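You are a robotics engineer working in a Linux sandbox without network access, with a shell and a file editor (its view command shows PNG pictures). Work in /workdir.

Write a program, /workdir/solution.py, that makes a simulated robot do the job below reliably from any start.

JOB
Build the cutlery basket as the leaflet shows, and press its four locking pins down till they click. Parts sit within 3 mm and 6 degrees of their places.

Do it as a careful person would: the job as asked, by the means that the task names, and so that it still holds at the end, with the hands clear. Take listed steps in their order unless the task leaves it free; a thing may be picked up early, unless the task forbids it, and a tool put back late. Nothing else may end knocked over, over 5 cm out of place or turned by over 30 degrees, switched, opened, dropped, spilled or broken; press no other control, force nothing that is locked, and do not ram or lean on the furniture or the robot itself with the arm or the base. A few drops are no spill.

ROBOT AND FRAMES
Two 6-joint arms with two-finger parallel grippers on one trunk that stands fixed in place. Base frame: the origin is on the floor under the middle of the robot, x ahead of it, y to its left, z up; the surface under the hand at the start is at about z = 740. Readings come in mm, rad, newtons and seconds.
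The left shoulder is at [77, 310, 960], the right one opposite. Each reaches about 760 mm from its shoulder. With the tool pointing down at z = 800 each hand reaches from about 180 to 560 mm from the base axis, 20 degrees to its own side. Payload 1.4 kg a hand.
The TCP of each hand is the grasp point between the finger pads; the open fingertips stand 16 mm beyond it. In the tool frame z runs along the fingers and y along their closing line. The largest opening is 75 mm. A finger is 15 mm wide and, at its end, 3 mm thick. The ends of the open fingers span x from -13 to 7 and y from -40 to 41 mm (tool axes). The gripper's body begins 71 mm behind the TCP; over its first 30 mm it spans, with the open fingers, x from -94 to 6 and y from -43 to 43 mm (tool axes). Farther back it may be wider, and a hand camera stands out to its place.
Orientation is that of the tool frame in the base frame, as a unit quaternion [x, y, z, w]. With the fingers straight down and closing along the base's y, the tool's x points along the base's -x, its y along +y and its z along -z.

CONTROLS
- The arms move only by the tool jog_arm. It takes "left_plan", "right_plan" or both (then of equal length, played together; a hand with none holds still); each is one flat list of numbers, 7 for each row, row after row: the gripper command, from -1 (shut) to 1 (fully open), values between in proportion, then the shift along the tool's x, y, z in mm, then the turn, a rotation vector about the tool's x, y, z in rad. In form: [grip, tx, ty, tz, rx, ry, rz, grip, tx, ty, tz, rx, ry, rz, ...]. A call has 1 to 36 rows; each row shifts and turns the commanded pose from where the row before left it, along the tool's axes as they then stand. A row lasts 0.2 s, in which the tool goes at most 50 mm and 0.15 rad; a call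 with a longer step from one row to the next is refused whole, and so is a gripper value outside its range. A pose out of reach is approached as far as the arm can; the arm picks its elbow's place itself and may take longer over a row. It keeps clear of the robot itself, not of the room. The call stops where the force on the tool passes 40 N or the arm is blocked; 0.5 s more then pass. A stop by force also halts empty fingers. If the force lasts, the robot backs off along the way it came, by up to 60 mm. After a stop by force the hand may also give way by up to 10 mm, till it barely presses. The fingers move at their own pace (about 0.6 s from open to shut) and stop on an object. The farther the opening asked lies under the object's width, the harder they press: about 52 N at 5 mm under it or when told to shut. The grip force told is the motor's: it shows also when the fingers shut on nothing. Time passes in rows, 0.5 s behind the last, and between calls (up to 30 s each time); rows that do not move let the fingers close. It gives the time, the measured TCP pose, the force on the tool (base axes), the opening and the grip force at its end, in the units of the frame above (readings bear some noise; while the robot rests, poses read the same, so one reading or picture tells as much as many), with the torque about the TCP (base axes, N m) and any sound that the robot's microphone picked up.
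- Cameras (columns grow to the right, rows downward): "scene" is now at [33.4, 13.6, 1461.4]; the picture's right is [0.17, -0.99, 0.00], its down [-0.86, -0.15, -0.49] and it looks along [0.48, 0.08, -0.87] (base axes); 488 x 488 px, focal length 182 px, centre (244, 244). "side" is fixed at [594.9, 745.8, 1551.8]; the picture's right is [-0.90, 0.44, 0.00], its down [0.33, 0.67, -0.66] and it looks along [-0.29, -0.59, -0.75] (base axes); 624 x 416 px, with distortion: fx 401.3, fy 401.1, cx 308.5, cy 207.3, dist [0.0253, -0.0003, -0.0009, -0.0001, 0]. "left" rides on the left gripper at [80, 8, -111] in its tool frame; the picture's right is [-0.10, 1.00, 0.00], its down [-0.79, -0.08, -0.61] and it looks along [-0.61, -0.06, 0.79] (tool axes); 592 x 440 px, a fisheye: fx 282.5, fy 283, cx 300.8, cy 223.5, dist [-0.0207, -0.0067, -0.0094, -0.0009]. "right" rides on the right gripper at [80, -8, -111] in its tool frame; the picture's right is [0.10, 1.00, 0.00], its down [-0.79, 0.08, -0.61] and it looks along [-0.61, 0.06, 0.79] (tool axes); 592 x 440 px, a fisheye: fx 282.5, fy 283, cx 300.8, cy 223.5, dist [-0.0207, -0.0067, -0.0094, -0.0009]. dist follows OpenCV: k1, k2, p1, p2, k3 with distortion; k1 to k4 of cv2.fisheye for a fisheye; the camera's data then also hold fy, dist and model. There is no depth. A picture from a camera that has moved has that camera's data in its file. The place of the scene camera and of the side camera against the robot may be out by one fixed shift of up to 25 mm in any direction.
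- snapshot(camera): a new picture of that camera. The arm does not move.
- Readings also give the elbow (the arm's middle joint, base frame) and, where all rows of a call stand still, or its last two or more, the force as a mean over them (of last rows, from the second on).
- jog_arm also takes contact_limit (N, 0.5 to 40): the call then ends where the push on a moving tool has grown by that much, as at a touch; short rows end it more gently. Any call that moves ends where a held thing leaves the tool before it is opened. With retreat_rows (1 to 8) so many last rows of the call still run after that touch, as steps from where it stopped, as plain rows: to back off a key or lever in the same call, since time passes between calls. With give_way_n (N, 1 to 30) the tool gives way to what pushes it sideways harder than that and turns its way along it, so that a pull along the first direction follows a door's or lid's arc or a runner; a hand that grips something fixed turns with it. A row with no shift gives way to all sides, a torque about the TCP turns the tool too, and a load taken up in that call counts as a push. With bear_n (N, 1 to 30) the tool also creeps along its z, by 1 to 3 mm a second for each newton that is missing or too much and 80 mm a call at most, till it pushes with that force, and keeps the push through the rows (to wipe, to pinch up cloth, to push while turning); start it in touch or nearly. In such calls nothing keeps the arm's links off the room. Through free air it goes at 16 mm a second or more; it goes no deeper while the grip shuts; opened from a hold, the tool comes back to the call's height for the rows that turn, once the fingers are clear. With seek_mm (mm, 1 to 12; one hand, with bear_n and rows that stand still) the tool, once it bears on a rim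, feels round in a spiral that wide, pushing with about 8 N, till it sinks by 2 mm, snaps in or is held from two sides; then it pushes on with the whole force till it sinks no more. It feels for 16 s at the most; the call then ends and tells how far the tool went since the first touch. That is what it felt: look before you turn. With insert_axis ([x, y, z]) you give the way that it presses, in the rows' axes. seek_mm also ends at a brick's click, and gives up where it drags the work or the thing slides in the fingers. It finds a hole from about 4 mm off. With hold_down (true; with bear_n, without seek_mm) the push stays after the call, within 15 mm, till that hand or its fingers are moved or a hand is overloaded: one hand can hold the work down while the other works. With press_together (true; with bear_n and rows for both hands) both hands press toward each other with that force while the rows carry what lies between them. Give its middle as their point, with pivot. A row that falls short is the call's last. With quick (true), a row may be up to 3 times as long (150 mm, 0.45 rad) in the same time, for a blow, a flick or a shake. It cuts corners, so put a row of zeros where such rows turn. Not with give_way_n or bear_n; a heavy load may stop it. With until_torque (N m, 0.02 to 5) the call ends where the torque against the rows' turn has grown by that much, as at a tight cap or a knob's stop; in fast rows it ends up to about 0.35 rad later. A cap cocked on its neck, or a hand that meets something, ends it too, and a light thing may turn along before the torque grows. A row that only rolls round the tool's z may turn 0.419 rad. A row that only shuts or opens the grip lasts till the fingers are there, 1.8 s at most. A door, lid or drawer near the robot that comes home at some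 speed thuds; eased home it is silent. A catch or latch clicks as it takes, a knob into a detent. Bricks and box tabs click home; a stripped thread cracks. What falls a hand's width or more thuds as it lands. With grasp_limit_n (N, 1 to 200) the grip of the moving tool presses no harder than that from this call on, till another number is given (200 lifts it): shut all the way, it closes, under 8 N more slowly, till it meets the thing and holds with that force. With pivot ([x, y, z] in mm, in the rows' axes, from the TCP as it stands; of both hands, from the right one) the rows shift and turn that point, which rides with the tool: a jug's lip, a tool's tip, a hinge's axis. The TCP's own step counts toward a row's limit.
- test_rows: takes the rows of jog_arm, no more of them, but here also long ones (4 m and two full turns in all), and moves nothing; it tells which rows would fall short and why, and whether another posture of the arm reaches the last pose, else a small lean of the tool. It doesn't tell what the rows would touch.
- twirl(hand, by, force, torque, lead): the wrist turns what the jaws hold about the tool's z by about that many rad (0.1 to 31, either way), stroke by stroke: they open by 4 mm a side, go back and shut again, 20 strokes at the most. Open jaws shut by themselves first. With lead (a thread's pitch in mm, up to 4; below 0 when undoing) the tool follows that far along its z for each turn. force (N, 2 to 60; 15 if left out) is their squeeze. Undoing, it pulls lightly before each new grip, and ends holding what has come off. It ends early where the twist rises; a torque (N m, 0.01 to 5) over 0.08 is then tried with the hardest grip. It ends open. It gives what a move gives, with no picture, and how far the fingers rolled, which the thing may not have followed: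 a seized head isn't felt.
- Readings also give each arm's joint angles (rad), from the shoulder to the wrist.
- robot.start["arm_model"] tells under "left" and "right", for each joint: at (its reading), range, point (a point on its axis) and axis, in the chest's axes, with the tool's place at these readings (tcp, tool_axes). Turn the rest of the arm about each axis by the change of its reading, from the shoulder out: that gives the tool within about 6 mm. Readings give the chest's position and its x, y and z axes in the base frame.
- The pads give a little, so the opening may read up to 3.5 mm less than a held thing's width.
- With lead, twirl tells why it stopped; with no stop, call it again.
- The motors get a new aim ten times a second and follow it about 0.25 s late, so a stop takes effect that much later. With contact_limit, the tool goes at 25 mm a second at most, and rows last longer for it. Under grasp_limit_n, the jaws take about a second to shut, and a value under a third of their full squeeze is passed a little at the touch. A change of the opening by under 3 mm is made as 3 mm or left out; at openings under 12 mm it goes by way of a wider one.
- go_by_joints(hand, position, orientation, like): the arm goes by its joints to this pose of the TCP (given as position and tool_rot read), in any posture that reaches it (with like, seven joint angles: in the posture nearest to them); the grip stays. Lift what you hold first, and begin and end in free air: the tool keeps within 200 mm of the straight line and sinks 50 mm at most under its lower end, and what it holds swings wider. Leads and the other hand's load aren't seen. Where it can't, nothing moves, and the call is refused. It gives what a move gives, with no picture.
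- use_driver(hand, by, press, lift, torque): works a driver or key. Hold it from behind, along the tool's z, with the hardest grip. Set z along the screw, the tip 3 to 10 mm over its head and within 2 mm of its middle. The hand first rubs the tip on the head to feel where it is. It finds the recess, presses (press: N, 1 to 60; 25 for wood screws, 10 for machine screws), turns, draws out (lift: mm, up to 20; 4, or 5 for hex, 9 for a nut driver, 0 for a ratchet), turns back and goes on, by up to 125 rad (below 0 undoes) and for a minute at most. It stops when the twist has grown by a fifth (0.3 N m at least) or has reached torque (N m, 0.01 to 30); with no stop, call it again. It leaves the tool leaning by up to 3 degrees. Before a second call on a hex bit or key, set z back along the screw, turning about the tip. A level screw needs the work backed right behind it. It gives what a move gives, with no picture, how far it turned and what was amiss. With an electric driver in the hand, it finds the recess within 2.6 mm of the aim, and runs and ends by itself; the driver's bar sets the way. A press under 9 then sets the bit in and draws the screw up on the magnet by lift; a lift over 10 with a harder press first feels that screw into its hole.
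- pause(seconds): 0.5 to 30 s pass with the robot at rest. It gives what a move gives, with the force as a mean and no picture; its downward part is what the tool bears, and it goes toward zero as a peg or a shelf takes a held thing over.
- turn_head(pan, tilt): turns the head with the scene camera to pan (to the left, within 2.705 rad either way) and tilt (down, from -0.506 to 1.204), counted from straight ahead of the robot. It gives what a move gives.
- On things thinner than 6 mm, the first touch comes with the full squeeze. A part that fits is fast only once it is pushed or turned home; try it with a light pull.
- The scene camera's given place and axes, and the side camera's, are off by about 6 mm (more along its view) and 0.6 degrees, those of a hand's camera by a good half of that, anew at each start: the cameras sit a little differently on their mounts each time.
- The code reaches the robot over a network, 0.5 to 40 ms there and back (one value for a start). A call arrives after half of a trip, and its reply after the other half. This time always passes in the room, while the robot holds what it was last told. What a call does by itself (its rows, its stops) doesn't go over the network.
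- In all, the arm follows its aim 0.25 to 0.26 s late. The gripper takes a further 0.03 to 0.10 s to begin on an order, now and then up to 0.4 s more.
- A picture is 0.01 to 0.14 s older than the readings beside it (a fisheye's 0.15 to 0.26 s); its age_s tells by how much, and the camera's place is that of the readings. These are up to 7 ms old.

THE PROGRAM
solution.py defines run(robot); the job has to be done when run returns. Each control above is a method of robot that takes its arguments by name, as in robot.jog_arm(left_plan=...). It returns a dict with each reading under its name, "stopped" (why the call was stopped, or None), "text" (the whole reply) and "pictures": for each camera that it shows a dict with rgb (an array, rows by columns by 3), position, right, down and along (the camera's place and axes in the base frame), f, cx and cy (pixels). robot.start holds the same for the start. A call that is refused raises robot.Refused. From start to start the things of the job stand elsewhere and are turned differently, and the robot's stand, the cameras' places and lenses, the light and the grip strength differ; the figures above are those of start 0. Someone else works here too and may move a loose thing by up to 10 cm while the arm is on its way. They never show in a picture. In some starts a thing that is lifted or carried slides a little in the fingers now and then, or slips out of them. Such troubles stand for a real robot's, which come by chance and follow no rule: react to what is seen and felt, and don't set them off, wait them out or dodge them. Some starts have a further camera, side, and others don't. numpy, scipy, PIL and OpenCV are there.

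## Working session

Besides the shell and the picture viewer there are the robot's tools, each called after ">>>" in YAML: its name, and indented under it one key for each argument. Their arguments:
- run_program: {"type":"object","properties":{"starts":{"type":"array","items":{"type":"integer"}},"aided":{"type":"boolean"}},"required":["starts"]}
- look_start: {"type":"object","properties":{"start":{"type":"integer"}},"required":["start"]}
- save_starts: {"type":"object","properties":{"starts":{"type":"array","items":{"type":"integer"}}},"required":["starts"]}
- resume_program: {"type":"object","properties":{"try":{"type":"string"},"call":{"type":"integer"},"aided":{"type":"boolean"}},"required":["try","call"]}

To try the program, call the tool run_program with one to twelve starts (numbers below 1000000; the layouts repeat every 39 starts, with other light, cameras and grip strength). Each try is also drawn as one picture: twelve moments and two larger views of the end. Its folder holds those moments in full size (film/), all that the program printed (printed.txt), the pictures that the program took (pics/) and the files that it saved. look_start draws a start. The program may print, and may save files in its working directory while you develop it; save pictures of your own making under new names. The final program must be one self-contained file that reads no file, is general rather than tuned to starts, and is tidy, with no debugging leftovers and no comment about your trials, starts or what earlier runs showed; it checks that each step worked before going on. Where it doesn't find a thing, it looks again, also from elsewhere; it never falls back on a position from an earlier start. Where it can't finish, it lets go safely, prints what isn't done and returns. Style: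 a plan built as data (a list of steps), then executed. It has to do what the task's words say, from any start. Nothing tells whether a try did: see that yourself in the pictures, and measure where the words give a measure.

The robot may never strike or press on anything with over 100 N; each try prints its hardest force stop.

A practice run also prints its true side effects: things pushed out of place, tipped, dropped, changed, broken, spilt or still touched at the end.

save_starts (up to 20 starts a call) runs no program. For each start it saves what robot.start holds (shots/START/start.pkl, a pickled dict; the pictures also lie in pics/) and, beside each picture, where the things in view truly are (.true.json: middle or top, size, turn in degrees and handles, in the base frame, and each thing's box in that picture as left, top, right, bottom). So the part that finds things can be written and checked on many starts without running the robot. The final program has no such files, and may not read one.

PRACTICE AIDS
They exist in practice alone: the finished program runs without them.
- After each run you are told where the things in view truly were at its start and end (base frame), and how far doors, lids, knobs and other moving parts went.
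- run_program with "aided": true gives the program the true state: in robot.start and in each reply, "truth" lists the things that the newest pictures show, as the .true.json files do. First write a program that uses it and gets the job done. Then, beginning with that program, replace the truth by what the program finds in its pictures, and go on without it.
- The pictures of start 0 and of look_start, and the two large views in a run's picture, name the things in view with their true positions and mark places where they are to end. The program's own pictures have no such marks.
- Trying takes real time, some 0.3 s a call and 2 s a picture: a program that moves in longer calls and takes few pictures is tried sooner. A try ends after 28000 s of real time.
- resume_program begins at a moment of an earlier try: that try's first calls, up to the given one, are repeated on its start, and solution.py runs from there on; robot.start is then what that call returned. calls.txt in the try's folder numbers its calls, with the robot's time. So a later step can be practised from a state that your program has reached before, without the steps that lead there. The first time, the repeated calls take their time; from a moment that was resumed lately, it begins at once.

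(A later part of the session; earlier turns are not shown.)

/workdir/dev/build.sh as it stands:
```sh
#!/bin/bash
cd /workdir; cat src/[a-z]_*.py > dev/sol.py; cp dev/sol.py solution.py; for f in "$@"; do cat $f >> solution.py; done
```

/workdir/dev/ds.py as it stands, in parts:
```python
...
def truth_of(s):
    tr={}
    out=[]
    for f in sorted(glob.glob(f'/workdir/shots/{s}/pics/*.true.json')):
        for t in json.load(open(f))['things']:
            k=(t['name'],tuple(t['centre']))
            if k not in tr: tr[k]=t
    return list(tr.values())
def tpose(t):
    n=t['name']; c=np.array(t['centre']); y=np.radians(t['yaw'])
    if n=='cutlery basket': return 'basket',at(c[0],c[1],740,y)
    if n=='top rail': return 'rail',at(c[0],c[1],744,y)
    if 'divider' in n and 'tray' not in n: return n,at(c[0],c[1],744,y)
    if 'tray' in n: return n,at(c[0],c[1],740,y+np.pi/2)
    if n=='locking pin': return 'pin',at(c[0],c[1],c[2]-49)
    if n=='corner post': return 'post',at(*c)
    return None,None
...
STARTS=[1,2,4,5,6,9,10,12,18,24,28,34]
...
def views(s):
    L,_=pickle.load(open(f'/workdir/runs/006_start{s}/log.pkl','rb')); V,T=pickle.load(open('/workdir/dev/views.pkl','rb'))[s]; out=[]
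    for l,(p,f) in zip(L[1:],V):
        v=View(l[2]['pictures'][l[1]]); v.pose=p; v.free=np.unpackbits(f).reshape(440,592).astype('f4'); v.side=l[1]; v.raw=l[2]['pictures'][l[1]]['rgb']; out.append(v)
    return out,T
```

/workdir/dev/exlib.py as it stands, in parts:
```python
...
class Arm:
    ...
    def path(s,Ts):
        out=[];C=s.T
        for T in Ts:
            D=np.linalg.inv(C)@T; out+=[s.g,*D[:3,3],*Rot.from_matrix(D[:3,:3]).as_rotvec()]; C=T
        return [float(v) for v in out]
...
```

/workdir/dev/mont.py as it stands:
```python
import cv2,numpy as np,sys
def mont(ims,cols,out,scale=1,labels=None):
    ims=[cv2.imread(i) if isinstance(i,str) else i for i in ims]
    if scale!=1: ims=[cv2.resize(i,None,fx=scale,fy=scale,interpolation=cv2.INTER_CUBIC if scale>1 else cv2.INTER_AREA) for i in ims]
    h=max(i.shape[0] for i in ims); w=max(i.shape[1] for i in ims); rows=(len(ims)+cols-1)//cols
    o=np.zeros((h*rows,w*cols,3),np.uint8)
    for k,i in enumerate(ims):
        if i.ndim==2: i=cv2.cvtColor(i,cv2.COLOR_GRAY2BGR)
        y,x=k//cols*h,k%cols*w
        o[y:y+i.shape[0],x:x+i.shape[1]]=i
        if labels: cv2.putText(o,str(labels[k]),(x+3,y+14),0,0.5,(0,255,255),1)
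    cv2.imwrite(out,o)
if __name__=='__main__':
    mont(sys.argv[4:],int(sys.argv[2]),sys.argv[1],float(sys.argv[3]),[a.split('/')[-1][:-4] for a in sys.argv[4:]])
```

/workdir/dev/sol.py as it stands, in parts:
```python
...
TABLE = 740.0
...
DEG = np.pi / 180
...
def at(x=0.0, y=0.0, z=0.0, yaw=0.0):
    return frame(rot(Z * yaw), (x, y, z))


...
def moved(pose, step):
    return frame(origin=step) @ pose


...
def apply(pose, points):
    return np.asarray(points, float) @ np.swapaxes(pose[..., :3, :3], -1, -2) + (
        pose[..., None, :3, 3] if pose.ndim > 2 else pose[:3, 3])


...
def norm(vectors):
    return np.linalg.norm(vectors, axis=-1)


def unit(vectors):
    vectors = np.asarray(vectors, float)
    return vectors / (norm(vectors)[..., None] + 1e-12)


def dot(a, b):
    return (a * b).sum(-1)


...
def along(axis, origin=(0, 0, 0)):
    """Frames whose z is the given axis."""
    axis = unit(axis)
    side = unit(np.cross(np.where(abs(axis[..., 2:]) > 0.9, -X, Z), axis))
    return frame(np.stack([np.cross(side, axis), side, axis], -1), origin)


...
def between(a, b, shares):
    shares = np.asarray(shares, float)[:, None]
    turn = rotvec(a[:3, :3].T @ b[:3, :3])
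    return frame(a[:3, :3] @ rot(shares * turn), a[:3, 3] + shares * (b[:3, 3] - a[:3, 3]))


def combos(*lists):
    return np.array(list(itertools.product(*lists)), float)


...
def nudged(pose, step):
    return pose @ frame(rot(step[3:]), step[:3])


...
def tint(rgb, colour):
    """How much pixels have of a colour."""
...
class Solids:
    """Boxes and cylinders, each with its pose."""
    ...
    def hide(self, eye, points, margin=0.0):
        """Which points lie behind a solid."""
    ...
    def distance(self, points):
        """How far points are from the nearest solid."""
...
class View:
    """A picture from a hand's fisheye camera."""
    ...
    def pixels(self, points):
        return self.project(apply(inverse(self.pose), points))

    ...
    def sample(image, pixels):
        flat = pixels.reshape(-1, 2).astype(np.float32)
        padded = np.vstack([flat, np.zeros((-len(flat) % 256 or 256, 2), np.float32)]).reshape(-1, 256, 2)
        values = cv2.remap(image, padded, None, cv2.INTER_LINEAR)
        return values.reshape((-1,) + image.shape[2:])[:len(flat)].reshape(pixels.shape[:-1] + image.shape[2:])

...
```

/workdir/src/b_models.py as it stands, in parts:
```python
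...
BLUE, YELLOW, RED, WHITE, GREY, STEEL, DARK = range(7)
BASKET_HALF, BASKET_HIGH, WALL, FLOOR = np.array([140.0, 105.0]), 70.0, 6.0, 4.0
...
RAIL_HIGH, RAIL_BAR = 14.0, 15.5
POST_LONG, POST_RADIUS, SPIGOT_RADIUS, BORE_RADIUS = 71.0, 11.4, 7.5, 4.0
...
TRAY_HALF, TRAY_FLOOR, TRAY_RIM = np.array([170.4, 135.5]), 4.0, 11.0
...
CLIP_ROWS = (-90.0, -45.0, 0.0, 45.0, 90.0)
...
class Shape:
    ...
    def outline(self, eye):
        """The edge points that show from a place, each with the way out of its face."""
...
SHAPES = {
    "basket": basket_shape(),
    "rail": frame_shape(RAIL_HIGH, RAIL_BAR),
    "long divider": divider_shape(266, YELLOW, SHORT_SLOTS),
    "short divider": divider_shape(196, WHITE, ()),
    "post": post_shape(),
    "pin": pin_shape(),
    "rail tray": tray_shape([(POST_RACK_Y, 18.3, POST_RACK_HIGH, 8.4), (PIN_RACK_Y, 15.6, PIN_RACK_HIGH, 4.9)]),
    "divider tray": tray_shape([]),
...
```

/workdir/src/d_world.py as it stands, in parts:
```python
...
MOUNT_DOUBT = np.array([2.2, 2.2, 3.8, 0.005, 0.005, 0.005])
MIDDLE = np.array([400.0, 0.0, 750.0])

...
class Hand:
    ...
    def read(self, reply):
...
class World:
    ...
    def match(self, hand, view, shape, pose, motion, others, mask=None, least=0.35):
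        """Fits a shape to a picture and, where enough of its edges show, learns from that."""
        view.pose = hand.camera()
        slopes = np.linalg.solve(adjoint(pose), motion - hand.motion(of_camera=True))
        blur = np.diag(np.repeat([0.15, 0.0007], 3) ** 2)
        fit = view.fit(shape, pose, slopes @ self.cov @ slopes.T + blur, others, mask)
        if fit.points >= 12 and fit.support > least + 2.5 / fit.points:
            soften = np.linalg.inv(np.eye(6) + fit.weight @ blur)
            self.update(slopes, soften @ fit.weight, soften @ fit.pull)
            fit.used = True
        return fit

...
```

View /workdir/pics/a.png

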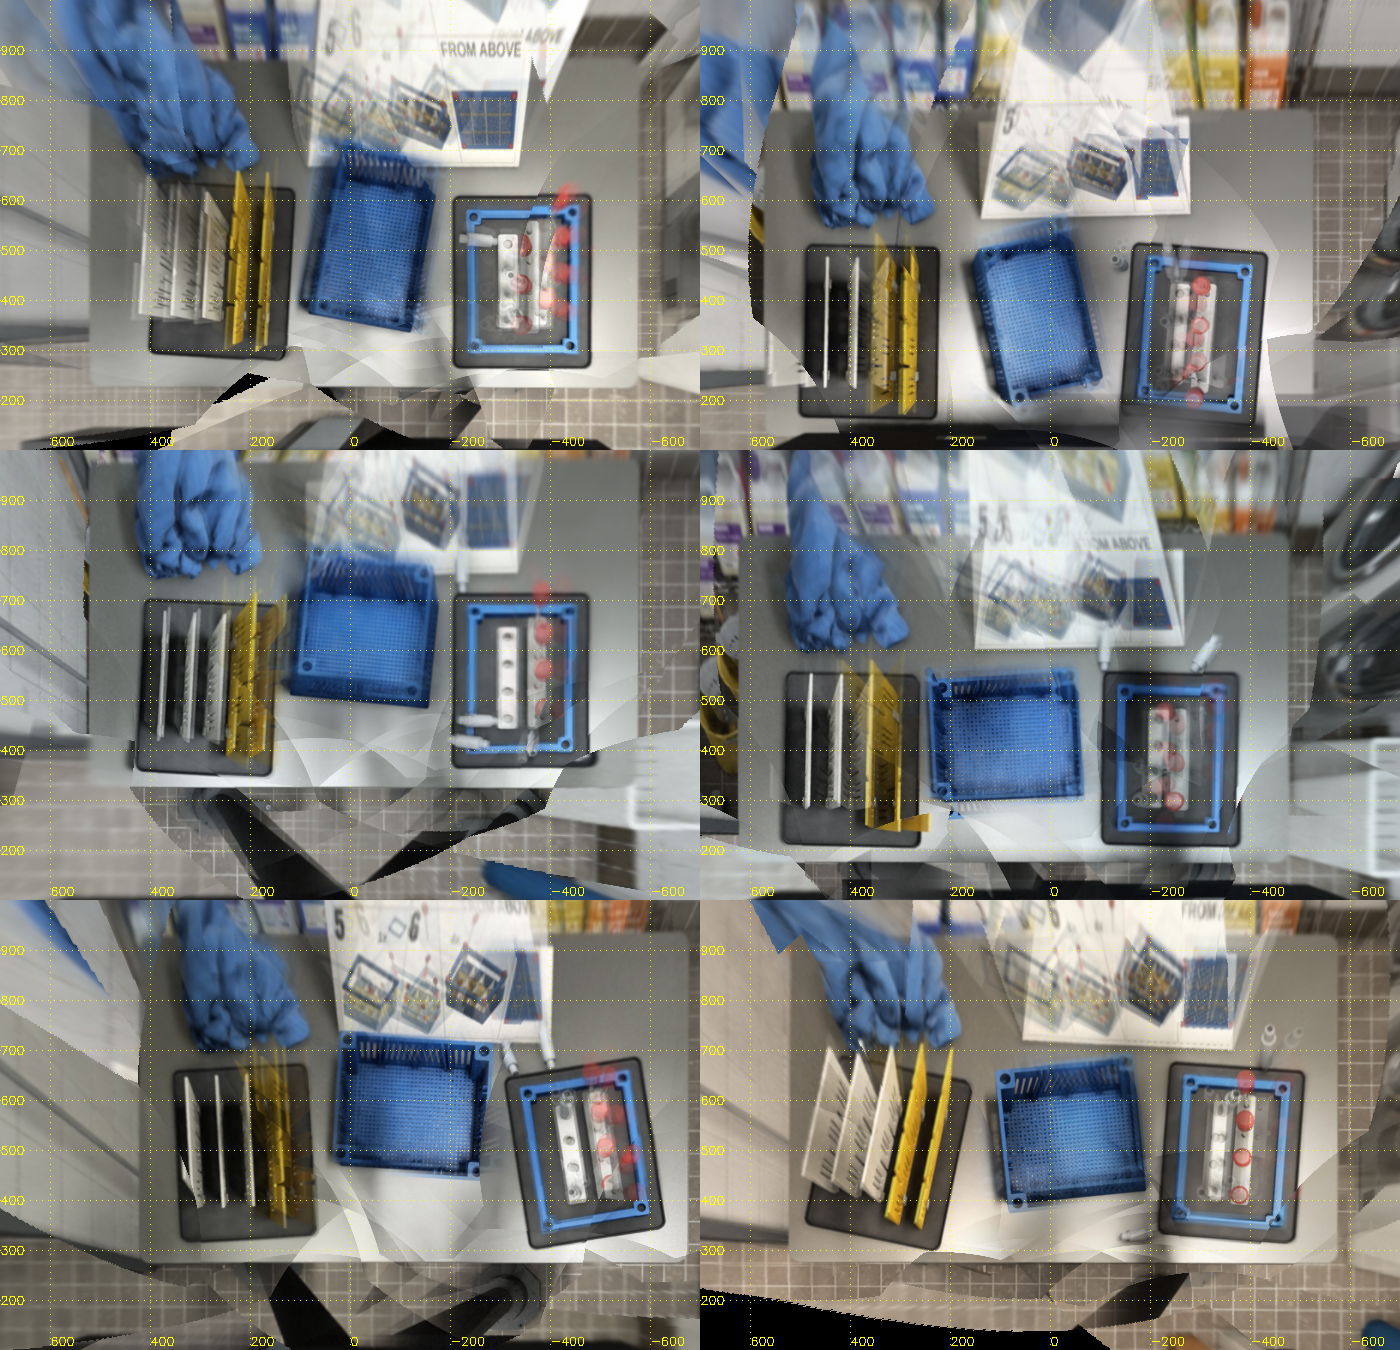

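```bash
cd /workdir; ls runs/009_start0/film | head -20; python3 - <<'EOF'
import cv2,glob,sys
sys.path.insert(0,'dev')
from mont import mont
F=sorted(glob.glob('runs/009_start0/film/*'))
print([cv2.imread(f).shape for f in F[:14]])
mont([F[2],F[8]],2,'pics/a.png',1.3)
EOF
```

```text
00_0s.png
01_7s.png
02_14s.png
03_21s.png
04_28s.png
05_34s.png
06_34s.png
07_39s.png
08_45s.png
09_51s.png
10_57s.png
11_57s.png
[(400, 640, 3), (400, 640, 3), (400, 640, 3), (400, 640, 3), (400, 640, 3), (400, 640, 3), (400, 640, 3), (400, 640, 3), (400, 640, 3), (400, 640, 3), (400, 640, 3), (400, 640, 3)]
```

View /workdir/pics/a.png

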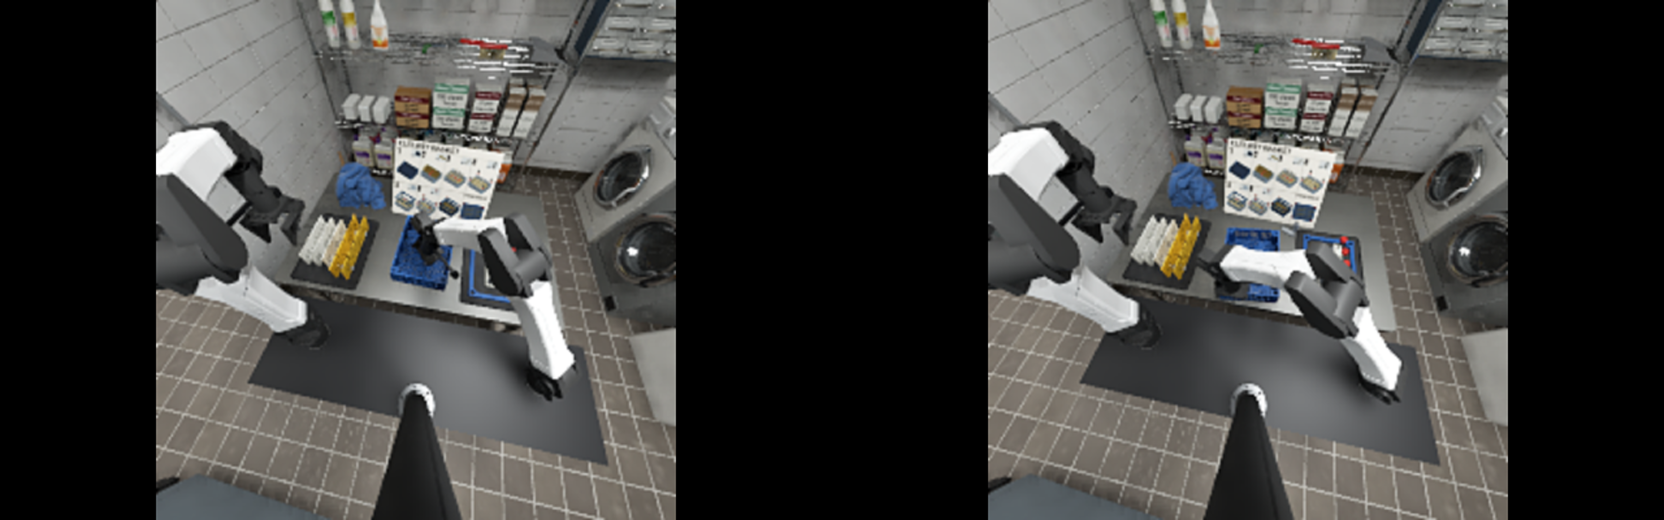

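```bash
cd /workdir; cat > src/e_find.py <<'EOF'
# ---------------------------------------------------------------- finding things

CELL = 4.0
FIELD = np.stack(np.meshgrid(np.arange(60, 900, CELL), np.arange(-740, 700, CELL), [0.0], indexing="ij"), -1)[:, :, 0]


def coloured(view, colour):
    """1 where a picture has the colour, -1 where it hasn't, 0 where it can't tell."""
    top = view.rgb.max(-1)
    if colour == WHITE:
        share = (view.rgb.min(-1) > 0.62 * top) & (top > 0.6 * np.percentile(top[view.free > 0], 97))
    else:
        share = tint(view.rgb, colour) > {BLUE: 0.33, YELLOW: 0.38, RED: 0.45}[colour] * top + 5
    return (2 * cv2.morphologyEx(share.astype(np.float32), cv2.MORPH_CLOSE, np.ones((3, 3))) - 1) * view.free


def footprint(views, colour, heights):
    """A map of the table: where the pictures show the colour at all of these heights."""
    total, count = 0, 0.3
    for view in views:
        image = coloured(view, colour)
        layers = np.array([view.sample(image, view.pixels(FIELD + (TABLE + z) * Z)) for z in heights])
        sight = unit(view.pose[:3, 3] - FIELD - TABLE * Z)[..., 2] ** 2
        total, count = total + sight * layers.min(0), count + sight * (layers.min(0) != 0)
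    return total / count


def best_places(chart, template, yaws, most=3):
    """Where a template (a function of x and y) fits a map best."""
    span = np.arange(-48, 49) * CELL
    u, v = np.meshgrid(span, span, indexing="ij")
    scores = []
    for yaw in yaws:
        kernel = template(u * np.cos(yaw) + v * np.sin(yaw), v * np.cos(yaw) - u * np.sin(yaw)).astype(np.float32)
        kernel /= 2 * np.where(kernel > 0, kernel[kernel > 0].sum(), -kernel[kernel < 0].sum())
        scores.append(cv2.filter2D(chart.astype(np.float32), -1, kernel, borderType=cv2.BORDER_CONSTANT))
    scores, places = np.array(scores), []
    for _ in range(most):
        k, i, j = np.unravel_index(scores.argmax(), scores.shape)
        places.append((scores[k, i, j], at(*FIELD[i, j, :2], TABLE, yaws[k])))
        scores[:, norm(FIELD - FIELD[i, j]) < 40] = -1
    return places


def band(half, inner, outer):
    """A template: an oblong's border of some width, with nothing just outside or inside of it."""
    def template(x, y):
        depth = np.minimum(half[0] - abs(x), half[1] - abs(y))
        return np.select([depth < -outer, depth < 0, depth < inner, depth < inner + outer], [0, -1, 1, -1])
    return template


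def find_basket(views):
    def template(x, y):
        return band(BASKET_HALF, 110, 24)(x, y)
    return best_places(footprint(views, BLUE, (6, 35, 66)), template, np.arange(-90, 90, 3) * DEG)


def find_rail(views, high=TRAY_FLOOR):
    chart = footprint(views, BLUE, (high + RAIL_HIGH - 3,))
    places = best_places(chart, band(BASKET_HALF + 1, RAIL_BAR + 2, 14), np.arange(-90, 90, 2) * DEG)
    return [(score, moved(pose, high * Z)) for score, pose in places]


def find_divider_tray(views):
    """The two yellow dividers tell where their tray is."""
    def template(x, y):
        off = np.minimum(abs(y - CLIP_ROWS[0]), abs(y - CLIP_ROWS[1]))
        return np.select([(off < 5) & (abs(x) < 130), (off < 35) & (abs(x) < 160) & ((off > 10) | (abs(x) > 138))], [1, -1])
    return best_places(footprint(views, YELLOW, (30, 52, 74)), template, np.arange(-40, 40, 2) * DEG)


def fit_alone(views, shape, pose, sigmas, others, rounds=2):
    """Fits a shape to several pictures whose places are known; gives the pose and the fits."""
    for shrink in np.geomspace(1, 0.5, rounds):
        cov, fits = np.diag((shrink * sigmas) ** 2), []
        for view in views:
            fit = view.fit(shape, pose, cov + EDGE_DOUBT * 9, others)
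            if fit.points >= 12 and fit.support > 0.3:
                soften = np.linalg.inv(np.eye(6) + 9 * fit.weight @ EDGE_DOUBT)
                cov = np.linalg.solve(np.eye(6) + cov @ soften @ fit.weight, cov)
                pose = nudged(pose, cov @ soften @ fit.pull)
            fits.append(fit)
    return pose, fits


class Barrels:
    """Where one picture shows two parallel edges, a post's width apart, with plain grey between."""
    WAYS, LEVEL, GRAIN = 12, TABLE + 25, 2.0

    def __init__(self, view, low, high):
        self.view, self.eye = view, view.pose[:3, 3]
        self.low = np.array([*low - 30, self.LEVEL])
        grid = np.meshgrid(*(np.arange(a - 30, b + 30, self.GRAIN) for a, b in zip(low, high)), [self.LEVEL], indexing="xy")
        points = np.stack(grid, -1)[:, :, 0]
        pixel = view.pixels(points)
        axes = along(points - self.eye)
        steps = [view.pixels(points + axes[..., :3, k]) - pixel for k in (0, 1)]
        smooth = cv2.GaussianBlur(view.rgb, (0, 0), 0.8)
        logs = np.log(smooth + 20)
        dx, dy = (cv2.Sobel(logs, cv2.CV_32F, *order, scale=0.125) for order in ((1, 0), (0, 1)))
        xx, xy, yy = dot(dx, dx), dot(dx, dy), dot(dy, dy)
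        size = np.sqrt(xx + yy) + 1e-6
        edge = np.clip((size - 0.015) / 0.05, 0, 1) * view.free
        field = np.dstack([(xx - yy) / size ** 2 * edge, 2 * xy / size ** 2 * edge, edge])
        grey = np.clip((0.36 - np.ptp(smooth, axis=-1) / (smooth.max(-1) + 20)) / 0.1, 0, 1)
        plain = (grey * np.clip((0.16 - size) / 0.1, 0, 1) * view.free).astype(np.float32)
        self.seen = view.sample(cv2.erode(view.free, np.ones((15, 15))), pixel) > 0.5
        self.maps = []
        for angle in np.arange(self.WAYS) * np.pi / self.WAYS:
            run = np.cos(angle) * steps[0] + np.sin(angle) * steps[1]
            side = np.cos(angle) * steps[1] - np.sin(angle) * steps[0]
            double = 2 * np.arctan2(run[..., 0], -run[..., 1])
            facing = np.stack([3 * np.cos(double), 3 * np.sin(double), np.full_like(double, -2)], -1)
            sides = [sum(np.maximum(dot(view.sample(field, pixel + sign * POST_RADIUS * side + t * run), facing), 0)
                         for t in (-12, -4, 4, 12)) / 4 for sign in (-1, 1)]
            inside = sum(view.sample(plain, pixel + s * side + t * run) for s, t in combos((-4, 4), (-8, 0, 8))) / 6
            self.maps.append(np.sqrt(sides[0] * sides[1]) * inside ** 2)
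        self.maps = np.stack(self.maps, -1).astype(np.float32)

    def _cells(self, points):
        way = points - self.eye
        return ((self.eye + way * ((self.LEVEL - self.eye[2]) / way[..., 2:]) - self.low) / self.GRAIN)[..., :2]

    def sees(self, points):
        return View.sample(self.seen.astype(np.float32), self._cells(points))

    def at_best(self, points):
        return View.sample(self.maps.max(-1), self._cells(points))

    def for_axes(self, points, axes):
        local = np.einsum("pij,ai->paj", along(points - self.eye)[:, :3, :2], axes)
        ways = np.rint(np.arctan2(local[..., 1], local[..., 0]) / np.pi * self.WAYS).astype(int) % self.WAYS
        values = np.stack([View.sample(self.maps[..., k], self._cells(points)) for k in range(self.WAYS)], -1)
        return np.take_along_axis(values, ways, 1)


def post_guesses(views, low, high, others, most=25):
    """Poses at which several pictures agree on a post."""
    maps = [Barrels(view, low, high) for view in views]
    points = combos(np.arange(low[0], high[0], 3), np.arange(low[1], high[1], 3), TABLE + np.arange(11, 56, 4))
    seen = np.array([each.sees(points) for each in maps])
    rough = sum(each.at_best(points) * sees for each, sees in zip(maps, seen)) / (seen.sum(0) + 0.7)
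    best = np.argsort(-rough)[:4000]
    best = best[others.distance(points[best]) > 7]
    points, seen = points[best], seen[:, best] * np.array([~others.hide(each.eye, points[best]) for each in maps])
    axes = np.array([[np.sin(tilt) * np.cos(yaw), np.sin(tilt) * np.sin(yaw), np.cos(tilt)]
                     for tilt in np.arange(0, 91, 15) * DEG
                     for yaw in np.linspace(0, 2 * np.pi, 1 + int(28 * np.sin(tilt)), endpoint=False)])
    scores = sum(each.for_axes(points, axes) * sees[:, None] for each, sees in zip(maps, seen)) / (seen.sum(0)[:, None] + 0.7)
    above = points[:, 2:] - TABLE - np.maximum(POST_LONG / 2 * axes[:, 2] + 5 * norm(axes[:, :2]), POST_RADIUS)
    scores[(above < -5) | (above > 24)] = 0
    guesses = []
    while len(guesses) < most and scores.max(initial=0) > 0.12:
        i, k = np.unravel_index(scores.argmax(), scores.shape)
        near = norm(points - points[i]) < 32
        near &= norm(np.cross(points - points[i], axes[k])) < 12
        alike = scores[near] * (abs(axes @ axes[k]) > 0.93)
        weights = np.maximum(alike.max(1) - 0.75 * scores[i, k], 0)
        guesses.append(along(axes[k], weights @ points[near] / weights.sum()))
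        scores[near] = 0
    return guesses


def post_score(views, pose, others):
    """How well the pictures bear out a post at this pose, from 0 to 1."""
    total, count = 0.0, 40
    for view in views:
        fit = view.fit(SHAPES["post"], pose, 4 * EDGE_DOUBT, others)
        total, count = total + fit.points * fit.support, count + fit.points
    return total / count


def find_posts(views, low, high, others):
    """The loose posts in a part of the table, the likeliest first."""
    found = []
    for guess in post_guesses(views, low, high, others):
        near = sorted((view for view in views if view.sample(view.free, view.pixels(guess[:3, 3])) > 0.5),
                      key=lambda view: norm(view.pose[:3, 3] - guess[:3, 3]))[:5]
        pose, _ = fit_alone(near, SHAPES["post"], guess, np.array([2, 2, 6, 0.15, 0.15, 1e-3]), others)
        found.append((post_score(near, pose, others), pose))
    kept = []
    for score, pose in sorted(found, key=lambda pair: -pair[0]):
        axis = apply(pose, np.outer((-22, 0, 22), Z))
        if Solids([(SHAPES["post"], other) for _, other in kept]).distance(axis).min() > 5:
            kept.append((score, pose))
    return kept


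EOF
python3 - <<'EOF'
s=open('/workdir/src/d_world.py').read()
s=s.replace('''        blur = np.diag(np.repeat([0.15, 0.0007], 3) ** 2)
''','').replace("slopes.T + blur","slopes.T + EDGE_DOUBT").replace("fit.weight @ blur","fit.weight @ EDGE_DOUBT")
s=s.replace("MIDDLE = np","EDGE_DOUBT = np.diag(np.repeat([0.15, 0.0007], 3) ** 2)\nMIDDLE = np")
open('/workdir/src/d_world.py','w').write(s)
EOF
dev/build.sh; cd dev; cat > t7.py <<'EOF'
from ds import *
ims=[];FOUND={}
for s in STARTS:
    V,T=views(s); tr=truth_of(s); t0=time.time()
    R=[V[i] for i in (1,2,4,5,6,9)]
    tray=[p for k,p in T if k=='rail tray'][0]
    posts=[t for t in tr if t['name']=='corner post' and abs(t['centre'][2]-784)>.5]
    oth=Solids([(SHAPES[k],p) for k,p in T if k!='post' or abs(p[2,3]-784)<1.2])
    F=find_posts(R,tray[:2,3]+[-220,-150],tray[:2,3]+[260,280],oth)
    o=[];FOUND[s]=[]
    for sc,p in F[:len(posts)+3]:
        d=[norm(p[:3,3]-t['centre']) for t in posts]; t=posts[np.argmin(d)]; tilt=np.degrees(np.arccos(abs(p[2,2])))
        o.append(f"{sc:.2f}"+(f"[{min(d):.1f} {tilt:.0f}/{t['tilt']}]" if min(d)<15 else 'x'))
        if min(d)<5: FOUND[s].append((t,p))
        elif sc>.4:
            v=min(R,key=lambda v:norm(v.pose[:3,3]-p[:3,3])+1000*(v.sample(v.free,v.pixels(p[:3,3]))<.5)); u=v.pixels(p[:3,3]); k=1.6*norm(v.pose[:3,3]-p[:3,3])/282
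            im=cv2.warpAffine(v.raw[...,::-1],np.array([[k,0,90-k*u[0]],[0,k,90-k*u[1]]]),(180,180),flags=cv2.INTER_CUBIC); cv2.putText(im,f"{s} {sc:.2f}",(2,12),0,.45,(0,255,255))
            for q in v.outline(SHAPES['post'],p,oth,v.free)[0]: cv2.circle(im,tuple(np.rint((q-u)*k+90).astype(int)),1,(0,255,0),-1)
            ims.append(im)
    print(s,len(posts),round(time.time()-t0,1),*o)
if ims: mont(ims[:24],8,'/workdir/pics/a.png')
pickle.dump(FOUND,open('found.pkl','wb'))
EOF
python3 t7.py
```

```text
1 1 7.2 0.73[1.2 64/116] 0.46x 0.34x 0.33x
2 2 6.8 0.71[2.3 57/126] 0.32x 0.30x 0.29x 0.27x
4 3 6.8 0.37x 0.36x 0.33x 0.31x 0.30x 0.28x
5 3 7.2 0.41x 0.37x 0.32x 0.30x 0.30x 0.29x
6 3 6.7 0.42x 0.35x 0.33x 0.33x 0.31x 0.30x
9 4 7.1 0.75[1.7 63/116] 0.42x 0.40x 0.36x 0.35x 0.34x 0.32x
10 3 6.2 0.41x 0.37x 0.36x 0.36x 0.33x 0.33x
12 2 6.4 0.35x 0.34x 0.32x 0.30x 0.29x
18 2 7.1 0.58[1.9 68/68] 0.43x 0.37x 0.37x 0.36x
24 3 6.7 0.63[4.0 34/28] 0.35x 0.35x 0.34x 0.34x 0.32x
28 2 6.8 0.39x 0.35x 0.35x 0.35x 0.31x
34 2 7.2 0.40x 0.40x 0.37x 0.32x 0.32x
```

```bash
cd /workdir/dev; cat > t8.py <<'EOF'
from ds import *
s=int(sys.argv[1]); V,T=views(s); tr=truth_of(s); R=[V[i] for i in (1,2,4,5,6,9)]
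tray=[p for k,p in T if k=='rail tray'][0]; lo,hi=tray[:2,3]+[-220,-150],tray[:2,3]+[260,280]
M=[Barrels(v,lo,hi) for v in R]; ims=[]
for m,v in zip(M,R):
    g=np.stack(np.meshgrid(*(np.arange(a-30,b+30,2.) for a,b in zip(lo,hi)),[765.]),-1)[:,:,0]
    ims.append(v.sample(v.rgb,v.pixels(g))[...,::-1].astype('u1'))
ims+=[(255*m.maps.max(-1)).astype('u1') for m in M]
mont(ims,6,'/workdir/pics/a.png')
for t in tr:
    if t['name']=='corner post':
        c=np.array([t['centre']]); print(c,t['tilt'],np.array([m.at_best(c)[0] for m in M]),np.array([m.sees(c)[0] for m in M]))
EOF
python3 t8.py 4
```

```text
[[ 364. -226.  784.]] 0 [0.43 0.2  0.   0.03 0.01 0.15] [1. 1. 0. 1. 1. 1.]
[[366. -88. 751.]] 90 [0.37 0.25 0.67 0.19 0.53 0.  ] [1. 1. 1. 1. 1. 0.]
[[586. -58. 751.]] 90 [0.11 0.   0.21 0.18 0.17 0.16] [0. 0. 1. 1. 1. 1.]
[[555. -64. 751.]] 90 [0.25 0.   0.51 0.25 0.17 0.2 ] [1. 0. 1. 1. 1. 1.]
```

View /workdir/pics/a.png

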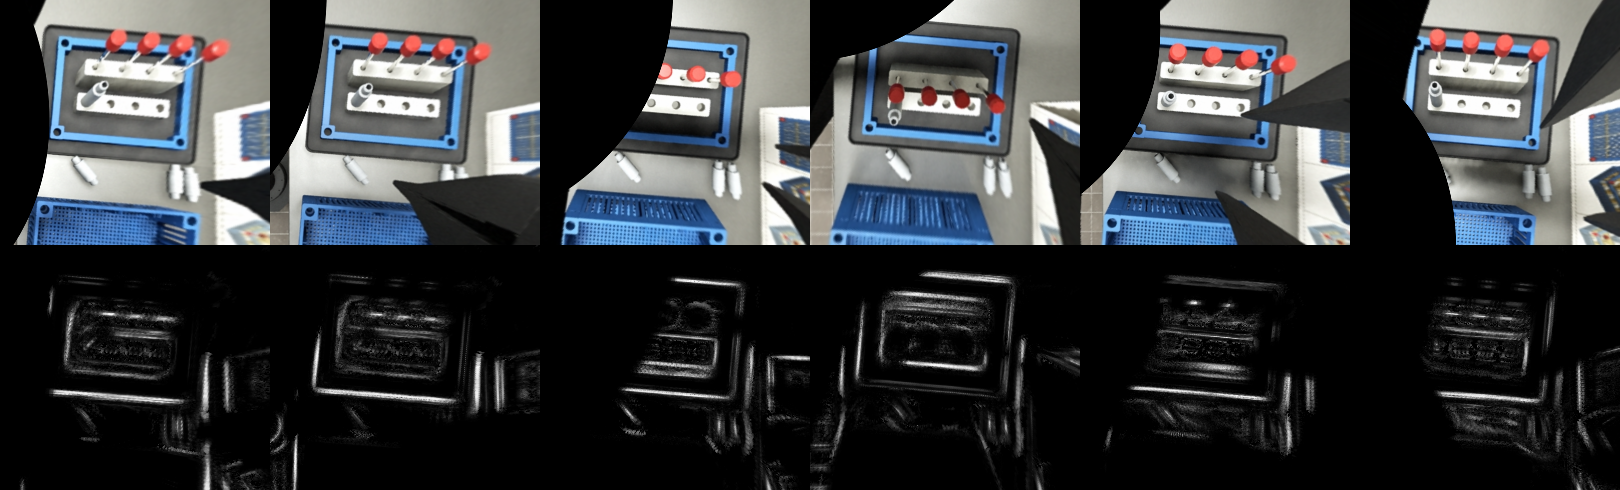

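```bash
cd /workdir/dev; cat > t8.py <<'EOF'
from ds import *
ims=[];ch=[]
for s in (4,5,6,10,12,18,28,34):
    V,T=views(s); tr=truth_of(s)
    tray=[p for k,p in T if k=='rail tray'][0]; lo,hi=tray[:2,3]+[-220,-50],tray[:2,3]+[260,260]
    g=np.stack(np.meshgrid(*(np.arange(a,b,1.25) for a,b in zip(lo,hi)),[755.]),-1)[:,:,0]
    v=max(V[:11],key=lambda v:(v.sample(v.free,v.pixels(g))*unit(v.pose[:3,3]-g)[...,2]).mean())
    ims.append(v.sample(v.rgb,v.pixels(g))[...,::-1].astype('u1'))
    b=cv2.GaussianBlur(v.rgb,(0,0),1.5); c=np.log((b[...,2]+5)/(b[...,0]+5)); c=v.sample(c,v.pixels(g)); c-=np.median(c[v.sample(v.free,v.pixels(g))>0])
    ch.append(np.clip(128+c*600,0,255).astype('u1'))
mont(ims[:4]+ch[:4]+ims[4:]+ch[4:],4,'/workdir/pics/a.png')
EOF
python3 t8.py 4
```

```text
(no output)
```

View /workdir/pics/a.png

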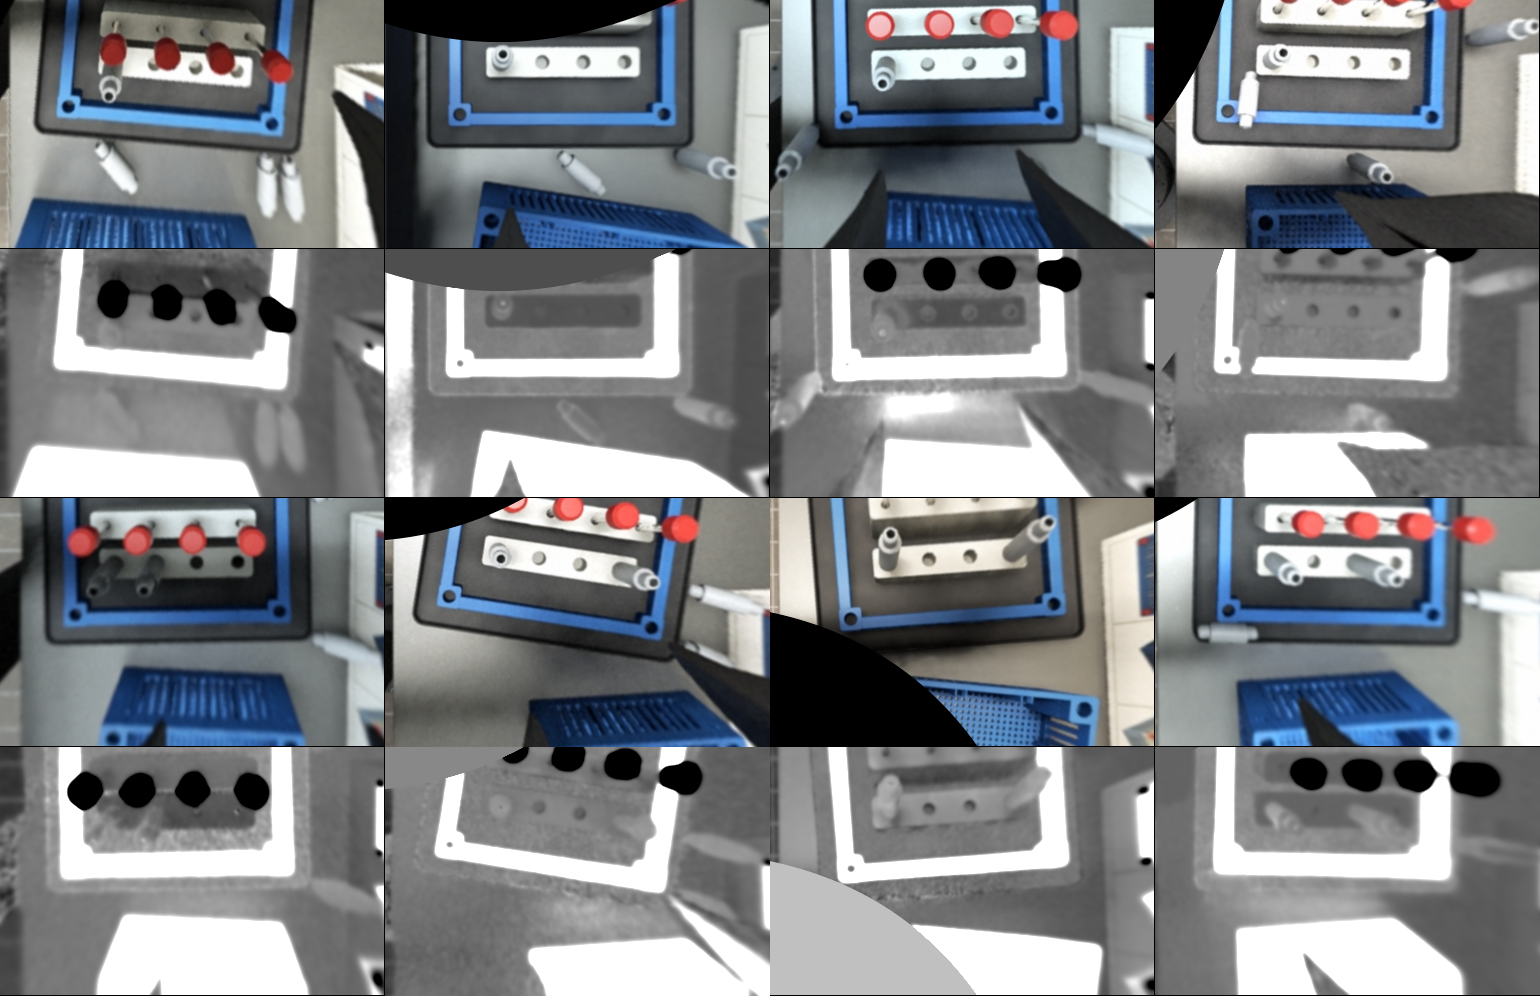

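```bash
cd /workdir; python3 - <<'EOF'
s=open('src/e_find.py').read()
a=s.index('class Barrels:'); b=s.index('def post_score(')
s=s[:a]+'''class Barrels:
    """Where one picture shows two short parallel edges, a post's width apart, with plain grey between."""
    WAYS, LEVEL, GRAIN = 12, TABLE + 25, 2.5

    def __init__(self, view, low, high):
        self.view, self.eye = view, view.pose[:3, 3]
        logs = np.log(cv2.GaussianBlur(view.rgb, (0, 0), 0.8) + 20)
        dx, dy = (cv2.Sobel(logs, cv2.CV_32F, *order, scale=0.125) for order in ((1, 0), (0, 1)))
        xx, xy, yy = dot(dx, dx), dot(dx, dy), dot(dy, dy)
        size = np.sqrt(xx + yy) + 1e-6
        edge = np.clip((size - 0.012) / 0.035, 0, 1) * view.free
        self.field = cv2.GaussianBlur(np.dstack([(xx - yy) / size ** 2 * edge, 2 * xy / size ** 2 * edge, edge]), (0, 0), 0.8)
        grey = np.clip((0.36 - np.ptp(view.rgb, axis=-1) / (view.rgb.max(-1) + 20)) / 0.1, 0, 1)
        self.plain = grey * np.clip((0.2 - size) / 0.1, 0, 1) * view.free
        self.low = np.array([*low - 30, self.LEVEL])
        grid = np.meshgrid(*(np.arange(a - 30, b + 30, self.GRAIN) for a, b in zip(low, high)), [self.LEVEL])
        points = np.stack(grid, -1)[:, :, 0]
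        pixel, axes = view.pixels(points), along(points - self.eye)
        steps = [view.pixels(points + axes[..., :3, k]) - pixel for k in (0, 1)]
        self.seen = view.sample(cv2.erode(view.free, np.ones((15, 15))), pixel)
        self.maps = [self._barrel(pixel, np.cos(a) * steps[0] + np.sin(a) * steps[1], np.cos(a) * steps[1] - np.sin(a) * steps[0])
                     for a in np.arange(self.WAYS) * np.pi / self.WAYS]

    def edge(self, pixel, run):
        """How clearly an edge runs that way at each pixel."""
        x, y = np.moveaxis(unit(run), -1, 0)
        field = self.view.sample(self.field, pixel)
        return np.maximum(2.5 * (field[..., 0] * (y * y - x * x) - field[..., 1] * 2 * x * y) - 1.5 * field[..., 2], 0)

    def _barrel(self, pixel, run, side):
        def pair(*lengths):
            sides = [self.edge(np.array([pixel + sign * POST_RADIUS * side + t * run for t in lengths]), run).mean(0) for sign in (-1, 1)]
            return np.sqrt(sides[0] * sides[1])
        inside = np.mean([self.view.sample(self.plain, pixel + s * side + t * run) for s, t in combos((-4, 4), (-7, 7))], 0)
        return ((pair(-11, 0, 11) - 0.8 * np.maximum(pair(-50, -40), pair(40, 50))) * inside).astype(np.float32)

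    def look_up(self, chart, points):
        way = points - self.eye
        return View.sample(chart, (self.eye + way * ((self.LEVEL - self.eye[2]) / way[..., 2:]) - self.low)[..., :2] / self.GRAIN)

    def for_axes(self, points, axes):
        local = np.einsum("pij,ai->paj", along(points - self.eye)[:, :3, :2], axes)
        ways = np.rint(np.arctan2(local[..., 1], local[..., 0]) / np.pi * self.WAYS).astype(int) % self.WAYS
        return np.take_along_axis(np.stack([self.look_up(chart, points) for chart in self.maps], -1), ways, 1)

    def for_posts(self, centres, axes):
        """How much of a post's outline shows, for each of several poses."""
        sight = unit(self.eye - centres)
        side = unit(np.cross(axes, sight))
        pixel = self.view.pixels(centres)
        run, side, front = (self.view.pixels(centres + way) - pixel for way in (axes, side, np.cross(side, axes)))
        lean = np.sign(dot(run, front))[:, None]
        body = [self.edge(np.array([pixel + sign * POST_RADIUS * side + t * run for t in (-19, -7, 7, 19)]), run).mean(0) for sign in (-1, 1)]
        spigots = [self.edge(pixel + s * side + t * run, run) for s, t in combos((-7.3, 7.3), (-30, 30))]
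        ends = [self.edge(pixel + sign * (34.5 * run + 7 * lean * front), side) for sign in (-1, 1)]
        shoulders = [self.edge(pixel + s * side + sign * (23 * run + 5 * lean * front), side - 1.5 * np.sign(s) * sign * lean * front)
                     for s, sign in combos((-9.6, 9.6), (-1, 1))]
        inside = np.mean([self.view.sample(self.plain, pixel + s * side + t * run) for s, t in combos((-4, 4), (-10, 0, 10))], 0)
        return inside * (0.45 * np.sqrt(body[0] * body[1]) + 0.2 * np.mean(spigots, 0) + 0.2 * np.mean(ends, 0) + 0.15 * np.mean(shoulders, 0))


def peaks(scores, centres, axes, most):
    """The best of some posts, none of which overlap."""
    scores, chosen = scores.copy(), []
    while len(chosen) < most and scores.max(initial=0) > 0.05:
        chosen.append(scores.argmax())
        way = centres - centres[chosen[-1]]
        scores[(norm(way) < 24) & (norm(np.cross(way, axes[chosen[-1]])) < 11)] = 0
    return np.array(chosen, int)


def post_guesses(views, low, high, others, most=12):
    """Poses at which several pictures agree on a post."""
    charts = [Barrels(view, low, high) for view in views]

    def agreed(values, seen):
        return sum(value * sees for value, sees in zip(values, seen)) / (seen.sum(0) + 0.7)

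    points = combos(np.arange(low[0], high[0], 3), np.arange(low[1], high[1], 3), TABLE + np.arange(11, 56, 4))
    seen = np.array([each.look_up(each.seen, points) for each in charts])
    best = np.argsort(-agreed([each.look_up(np.max(each.maps, 0), points) for each in charts], seen))[:9000]
    best = best[others.distance(points[best]) > 7]
    points = points[best]
    seen = (seen[:, best] * [~others.hide(each.eye, points) for each in charts])[..., None]
    axes = np.array([[np.sin(tilt) * np.cos(yaw), np.sin(tilt) * np.sin(yaw), np.cos(tilt)]
                     for tilt in np.arange(0, 91, 15) * DEG
                     for yaw in np.linspace(0, 2 * np.pi, 1 + int(24 * np.sin(tilt)), endpoint=False)])
    scores = agreed([each.for_axes(points, axes) for each in charts], seen)
    above = points[:, 2:] - TABLE - np.maximum(POST_LONG / 2 * axes[:, 2] + 6 * norm(axes[:, :2]), POST_RADIUS)
    scores[(above < -5) | (above > 22)] = 0
    best = peaks(scores.max(1), points, axes[scores.argmax(1)], 70)
    centres, axes, seen = points[best], axes[scores.argmax(1)[best]], np.repeat(seen[:, best, 0], 60, axis=1)
    dice, rows = np.random.default_rng(0), np.arange(len(best))
    for spread in np.geomspace(1, 0.2, 7):
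        shake = spread * dice.normal(size=(7, 60)) * (np.arange(60) > 0)
        tried_axes = unit(axes[:, None] + 0.15 * shake[:3].T)
        tried = centres[:, None] + 1.8 * shake[3:6].T + 7 * shake[6][:, None] * axes[:, None]
        scores = agreed([each.for_posts(tried.reshape(-1, 3), tried_axes.reshape(-1, 3)) for each in charts], seen).reshape(-1, 60)
        centres, axes = tried[rows, scores.argmax(1)], tried_axes[rows, scores.argmax(1)]
    return [(scores[i].max(), along(axes[i], centres[i])) for i in peaks(scores.max(1), centres, axes, most)]


'''+s[b:]
s=s.replace("for guess in post_guesses","for _, guess in post_guesses").replace("np.array([2, 2, 6, 0.15, 0.15, 1e-3])","np.array([1.5, 1.5, 3, 0.08, 0.08, 1e-3])")
open('src/e_find.py','w').write(s)
EOF
dev/build.sh; cd dev; cat > t9.py <<'EOF'
from ds import *
for s in STARTS:
    V,T=views(s); tr=truth_of(s); t0=time.time()
    R=[V[i] for i in (1,2,4,5,6,9)]
    tray=[p for k,p in T if k=='rail tray'][0]
    posts=[t for t in tr if t['name']=='corner post' and abs(t['centre'][2]-784)>.5]
    oth=Solids([(SHAPES[k],p) for k,p in T if k!='post' or abs(p[2,3]-784)<1.2])
    F=post_guesses(R,tray[:2,3]+[-220,-150],tray[:2,3]+[260,280],oth,30)
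    o=[]
    for i,(sc,p) in enumerate(F):
        d=[norm(p[:3,3]-t['centre']) for t in posts]; t=posts[np.argmin(d)]; tilt=np.degrees(np.arccos(abs(p[2,2])))
        if i<5 or min(d)<15: o.append(f"{sc:.2f}"+(f"[#{i} {min(d):.1f} {tilt:.0f}/{t['tilt']}]" if min(d)<15 else 'x'))
    print(s,len(posts),round(time.time()-t0,1),*o)
EOF
python3 t9.py
```

```text
1 1 4.4 0.54[#0 2.1 62/116] 0.47x 0.46x 0.45x 0.44x
2 2 4.0 0.49x 0.45x 0.45x 0.44x 0.42x 0.40[#7 3.1 56/126]
4 3 4.1 0.49x 0.47x 0.43x 0.42x 0.41x 0.40[#6 4.4 84/90] 0.38[#7 2.4 82/90] 0.35[#12 8.8 86/90] 0.31[#17 6.2 76/90]
5 3 4.1 0.48x 0.47x 0.46x 0.46x 0.45x 0.29[#29 3.1 79/90]
6 3 4.3 0.48x 0.48x 0.47x 0.47x 0.46x
9 4 4.6 0.56[#0 0.4 85/116] 0.53x 0.52x 0.51x 0.50[#4 14.1 67/116] 0.49[#6 13.1 47/116] 0.42[#20 8.3 9/90]
10 3 4.2 0.45x 0.45[#1 12.5 47/113] 0.44x 0.44x 0.44x
12 2 4.3 0.50[#0 4.5 85/90] 0.44x 0.43x 0.41x 0.41x 0.37[#12 4.4 58/59]
18 2 4.4 0.50x 0.48x 0.48x 0.48x 0.47x 0.44[#11 2.4 76/90] 0.42[#13 5.1 85/68] 0.35[#25 13.1 56/68]
24 3 4.3 0.55[#0 4.1 86/90] 0.50x 0.50x 0.49x 0.49x 0.48[#6 10.7 20/28] 0.35[#23 10.5 54/28]
28 2 4.2 0.50x 0.48x 0.47x 0.46x 0.45x
34 2 4.1 0.51x 0.50x 0.49x 0.48x 0.48x 0.41[#11 4.0 90/90] 0.34[#19 3.5 72/67]
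```

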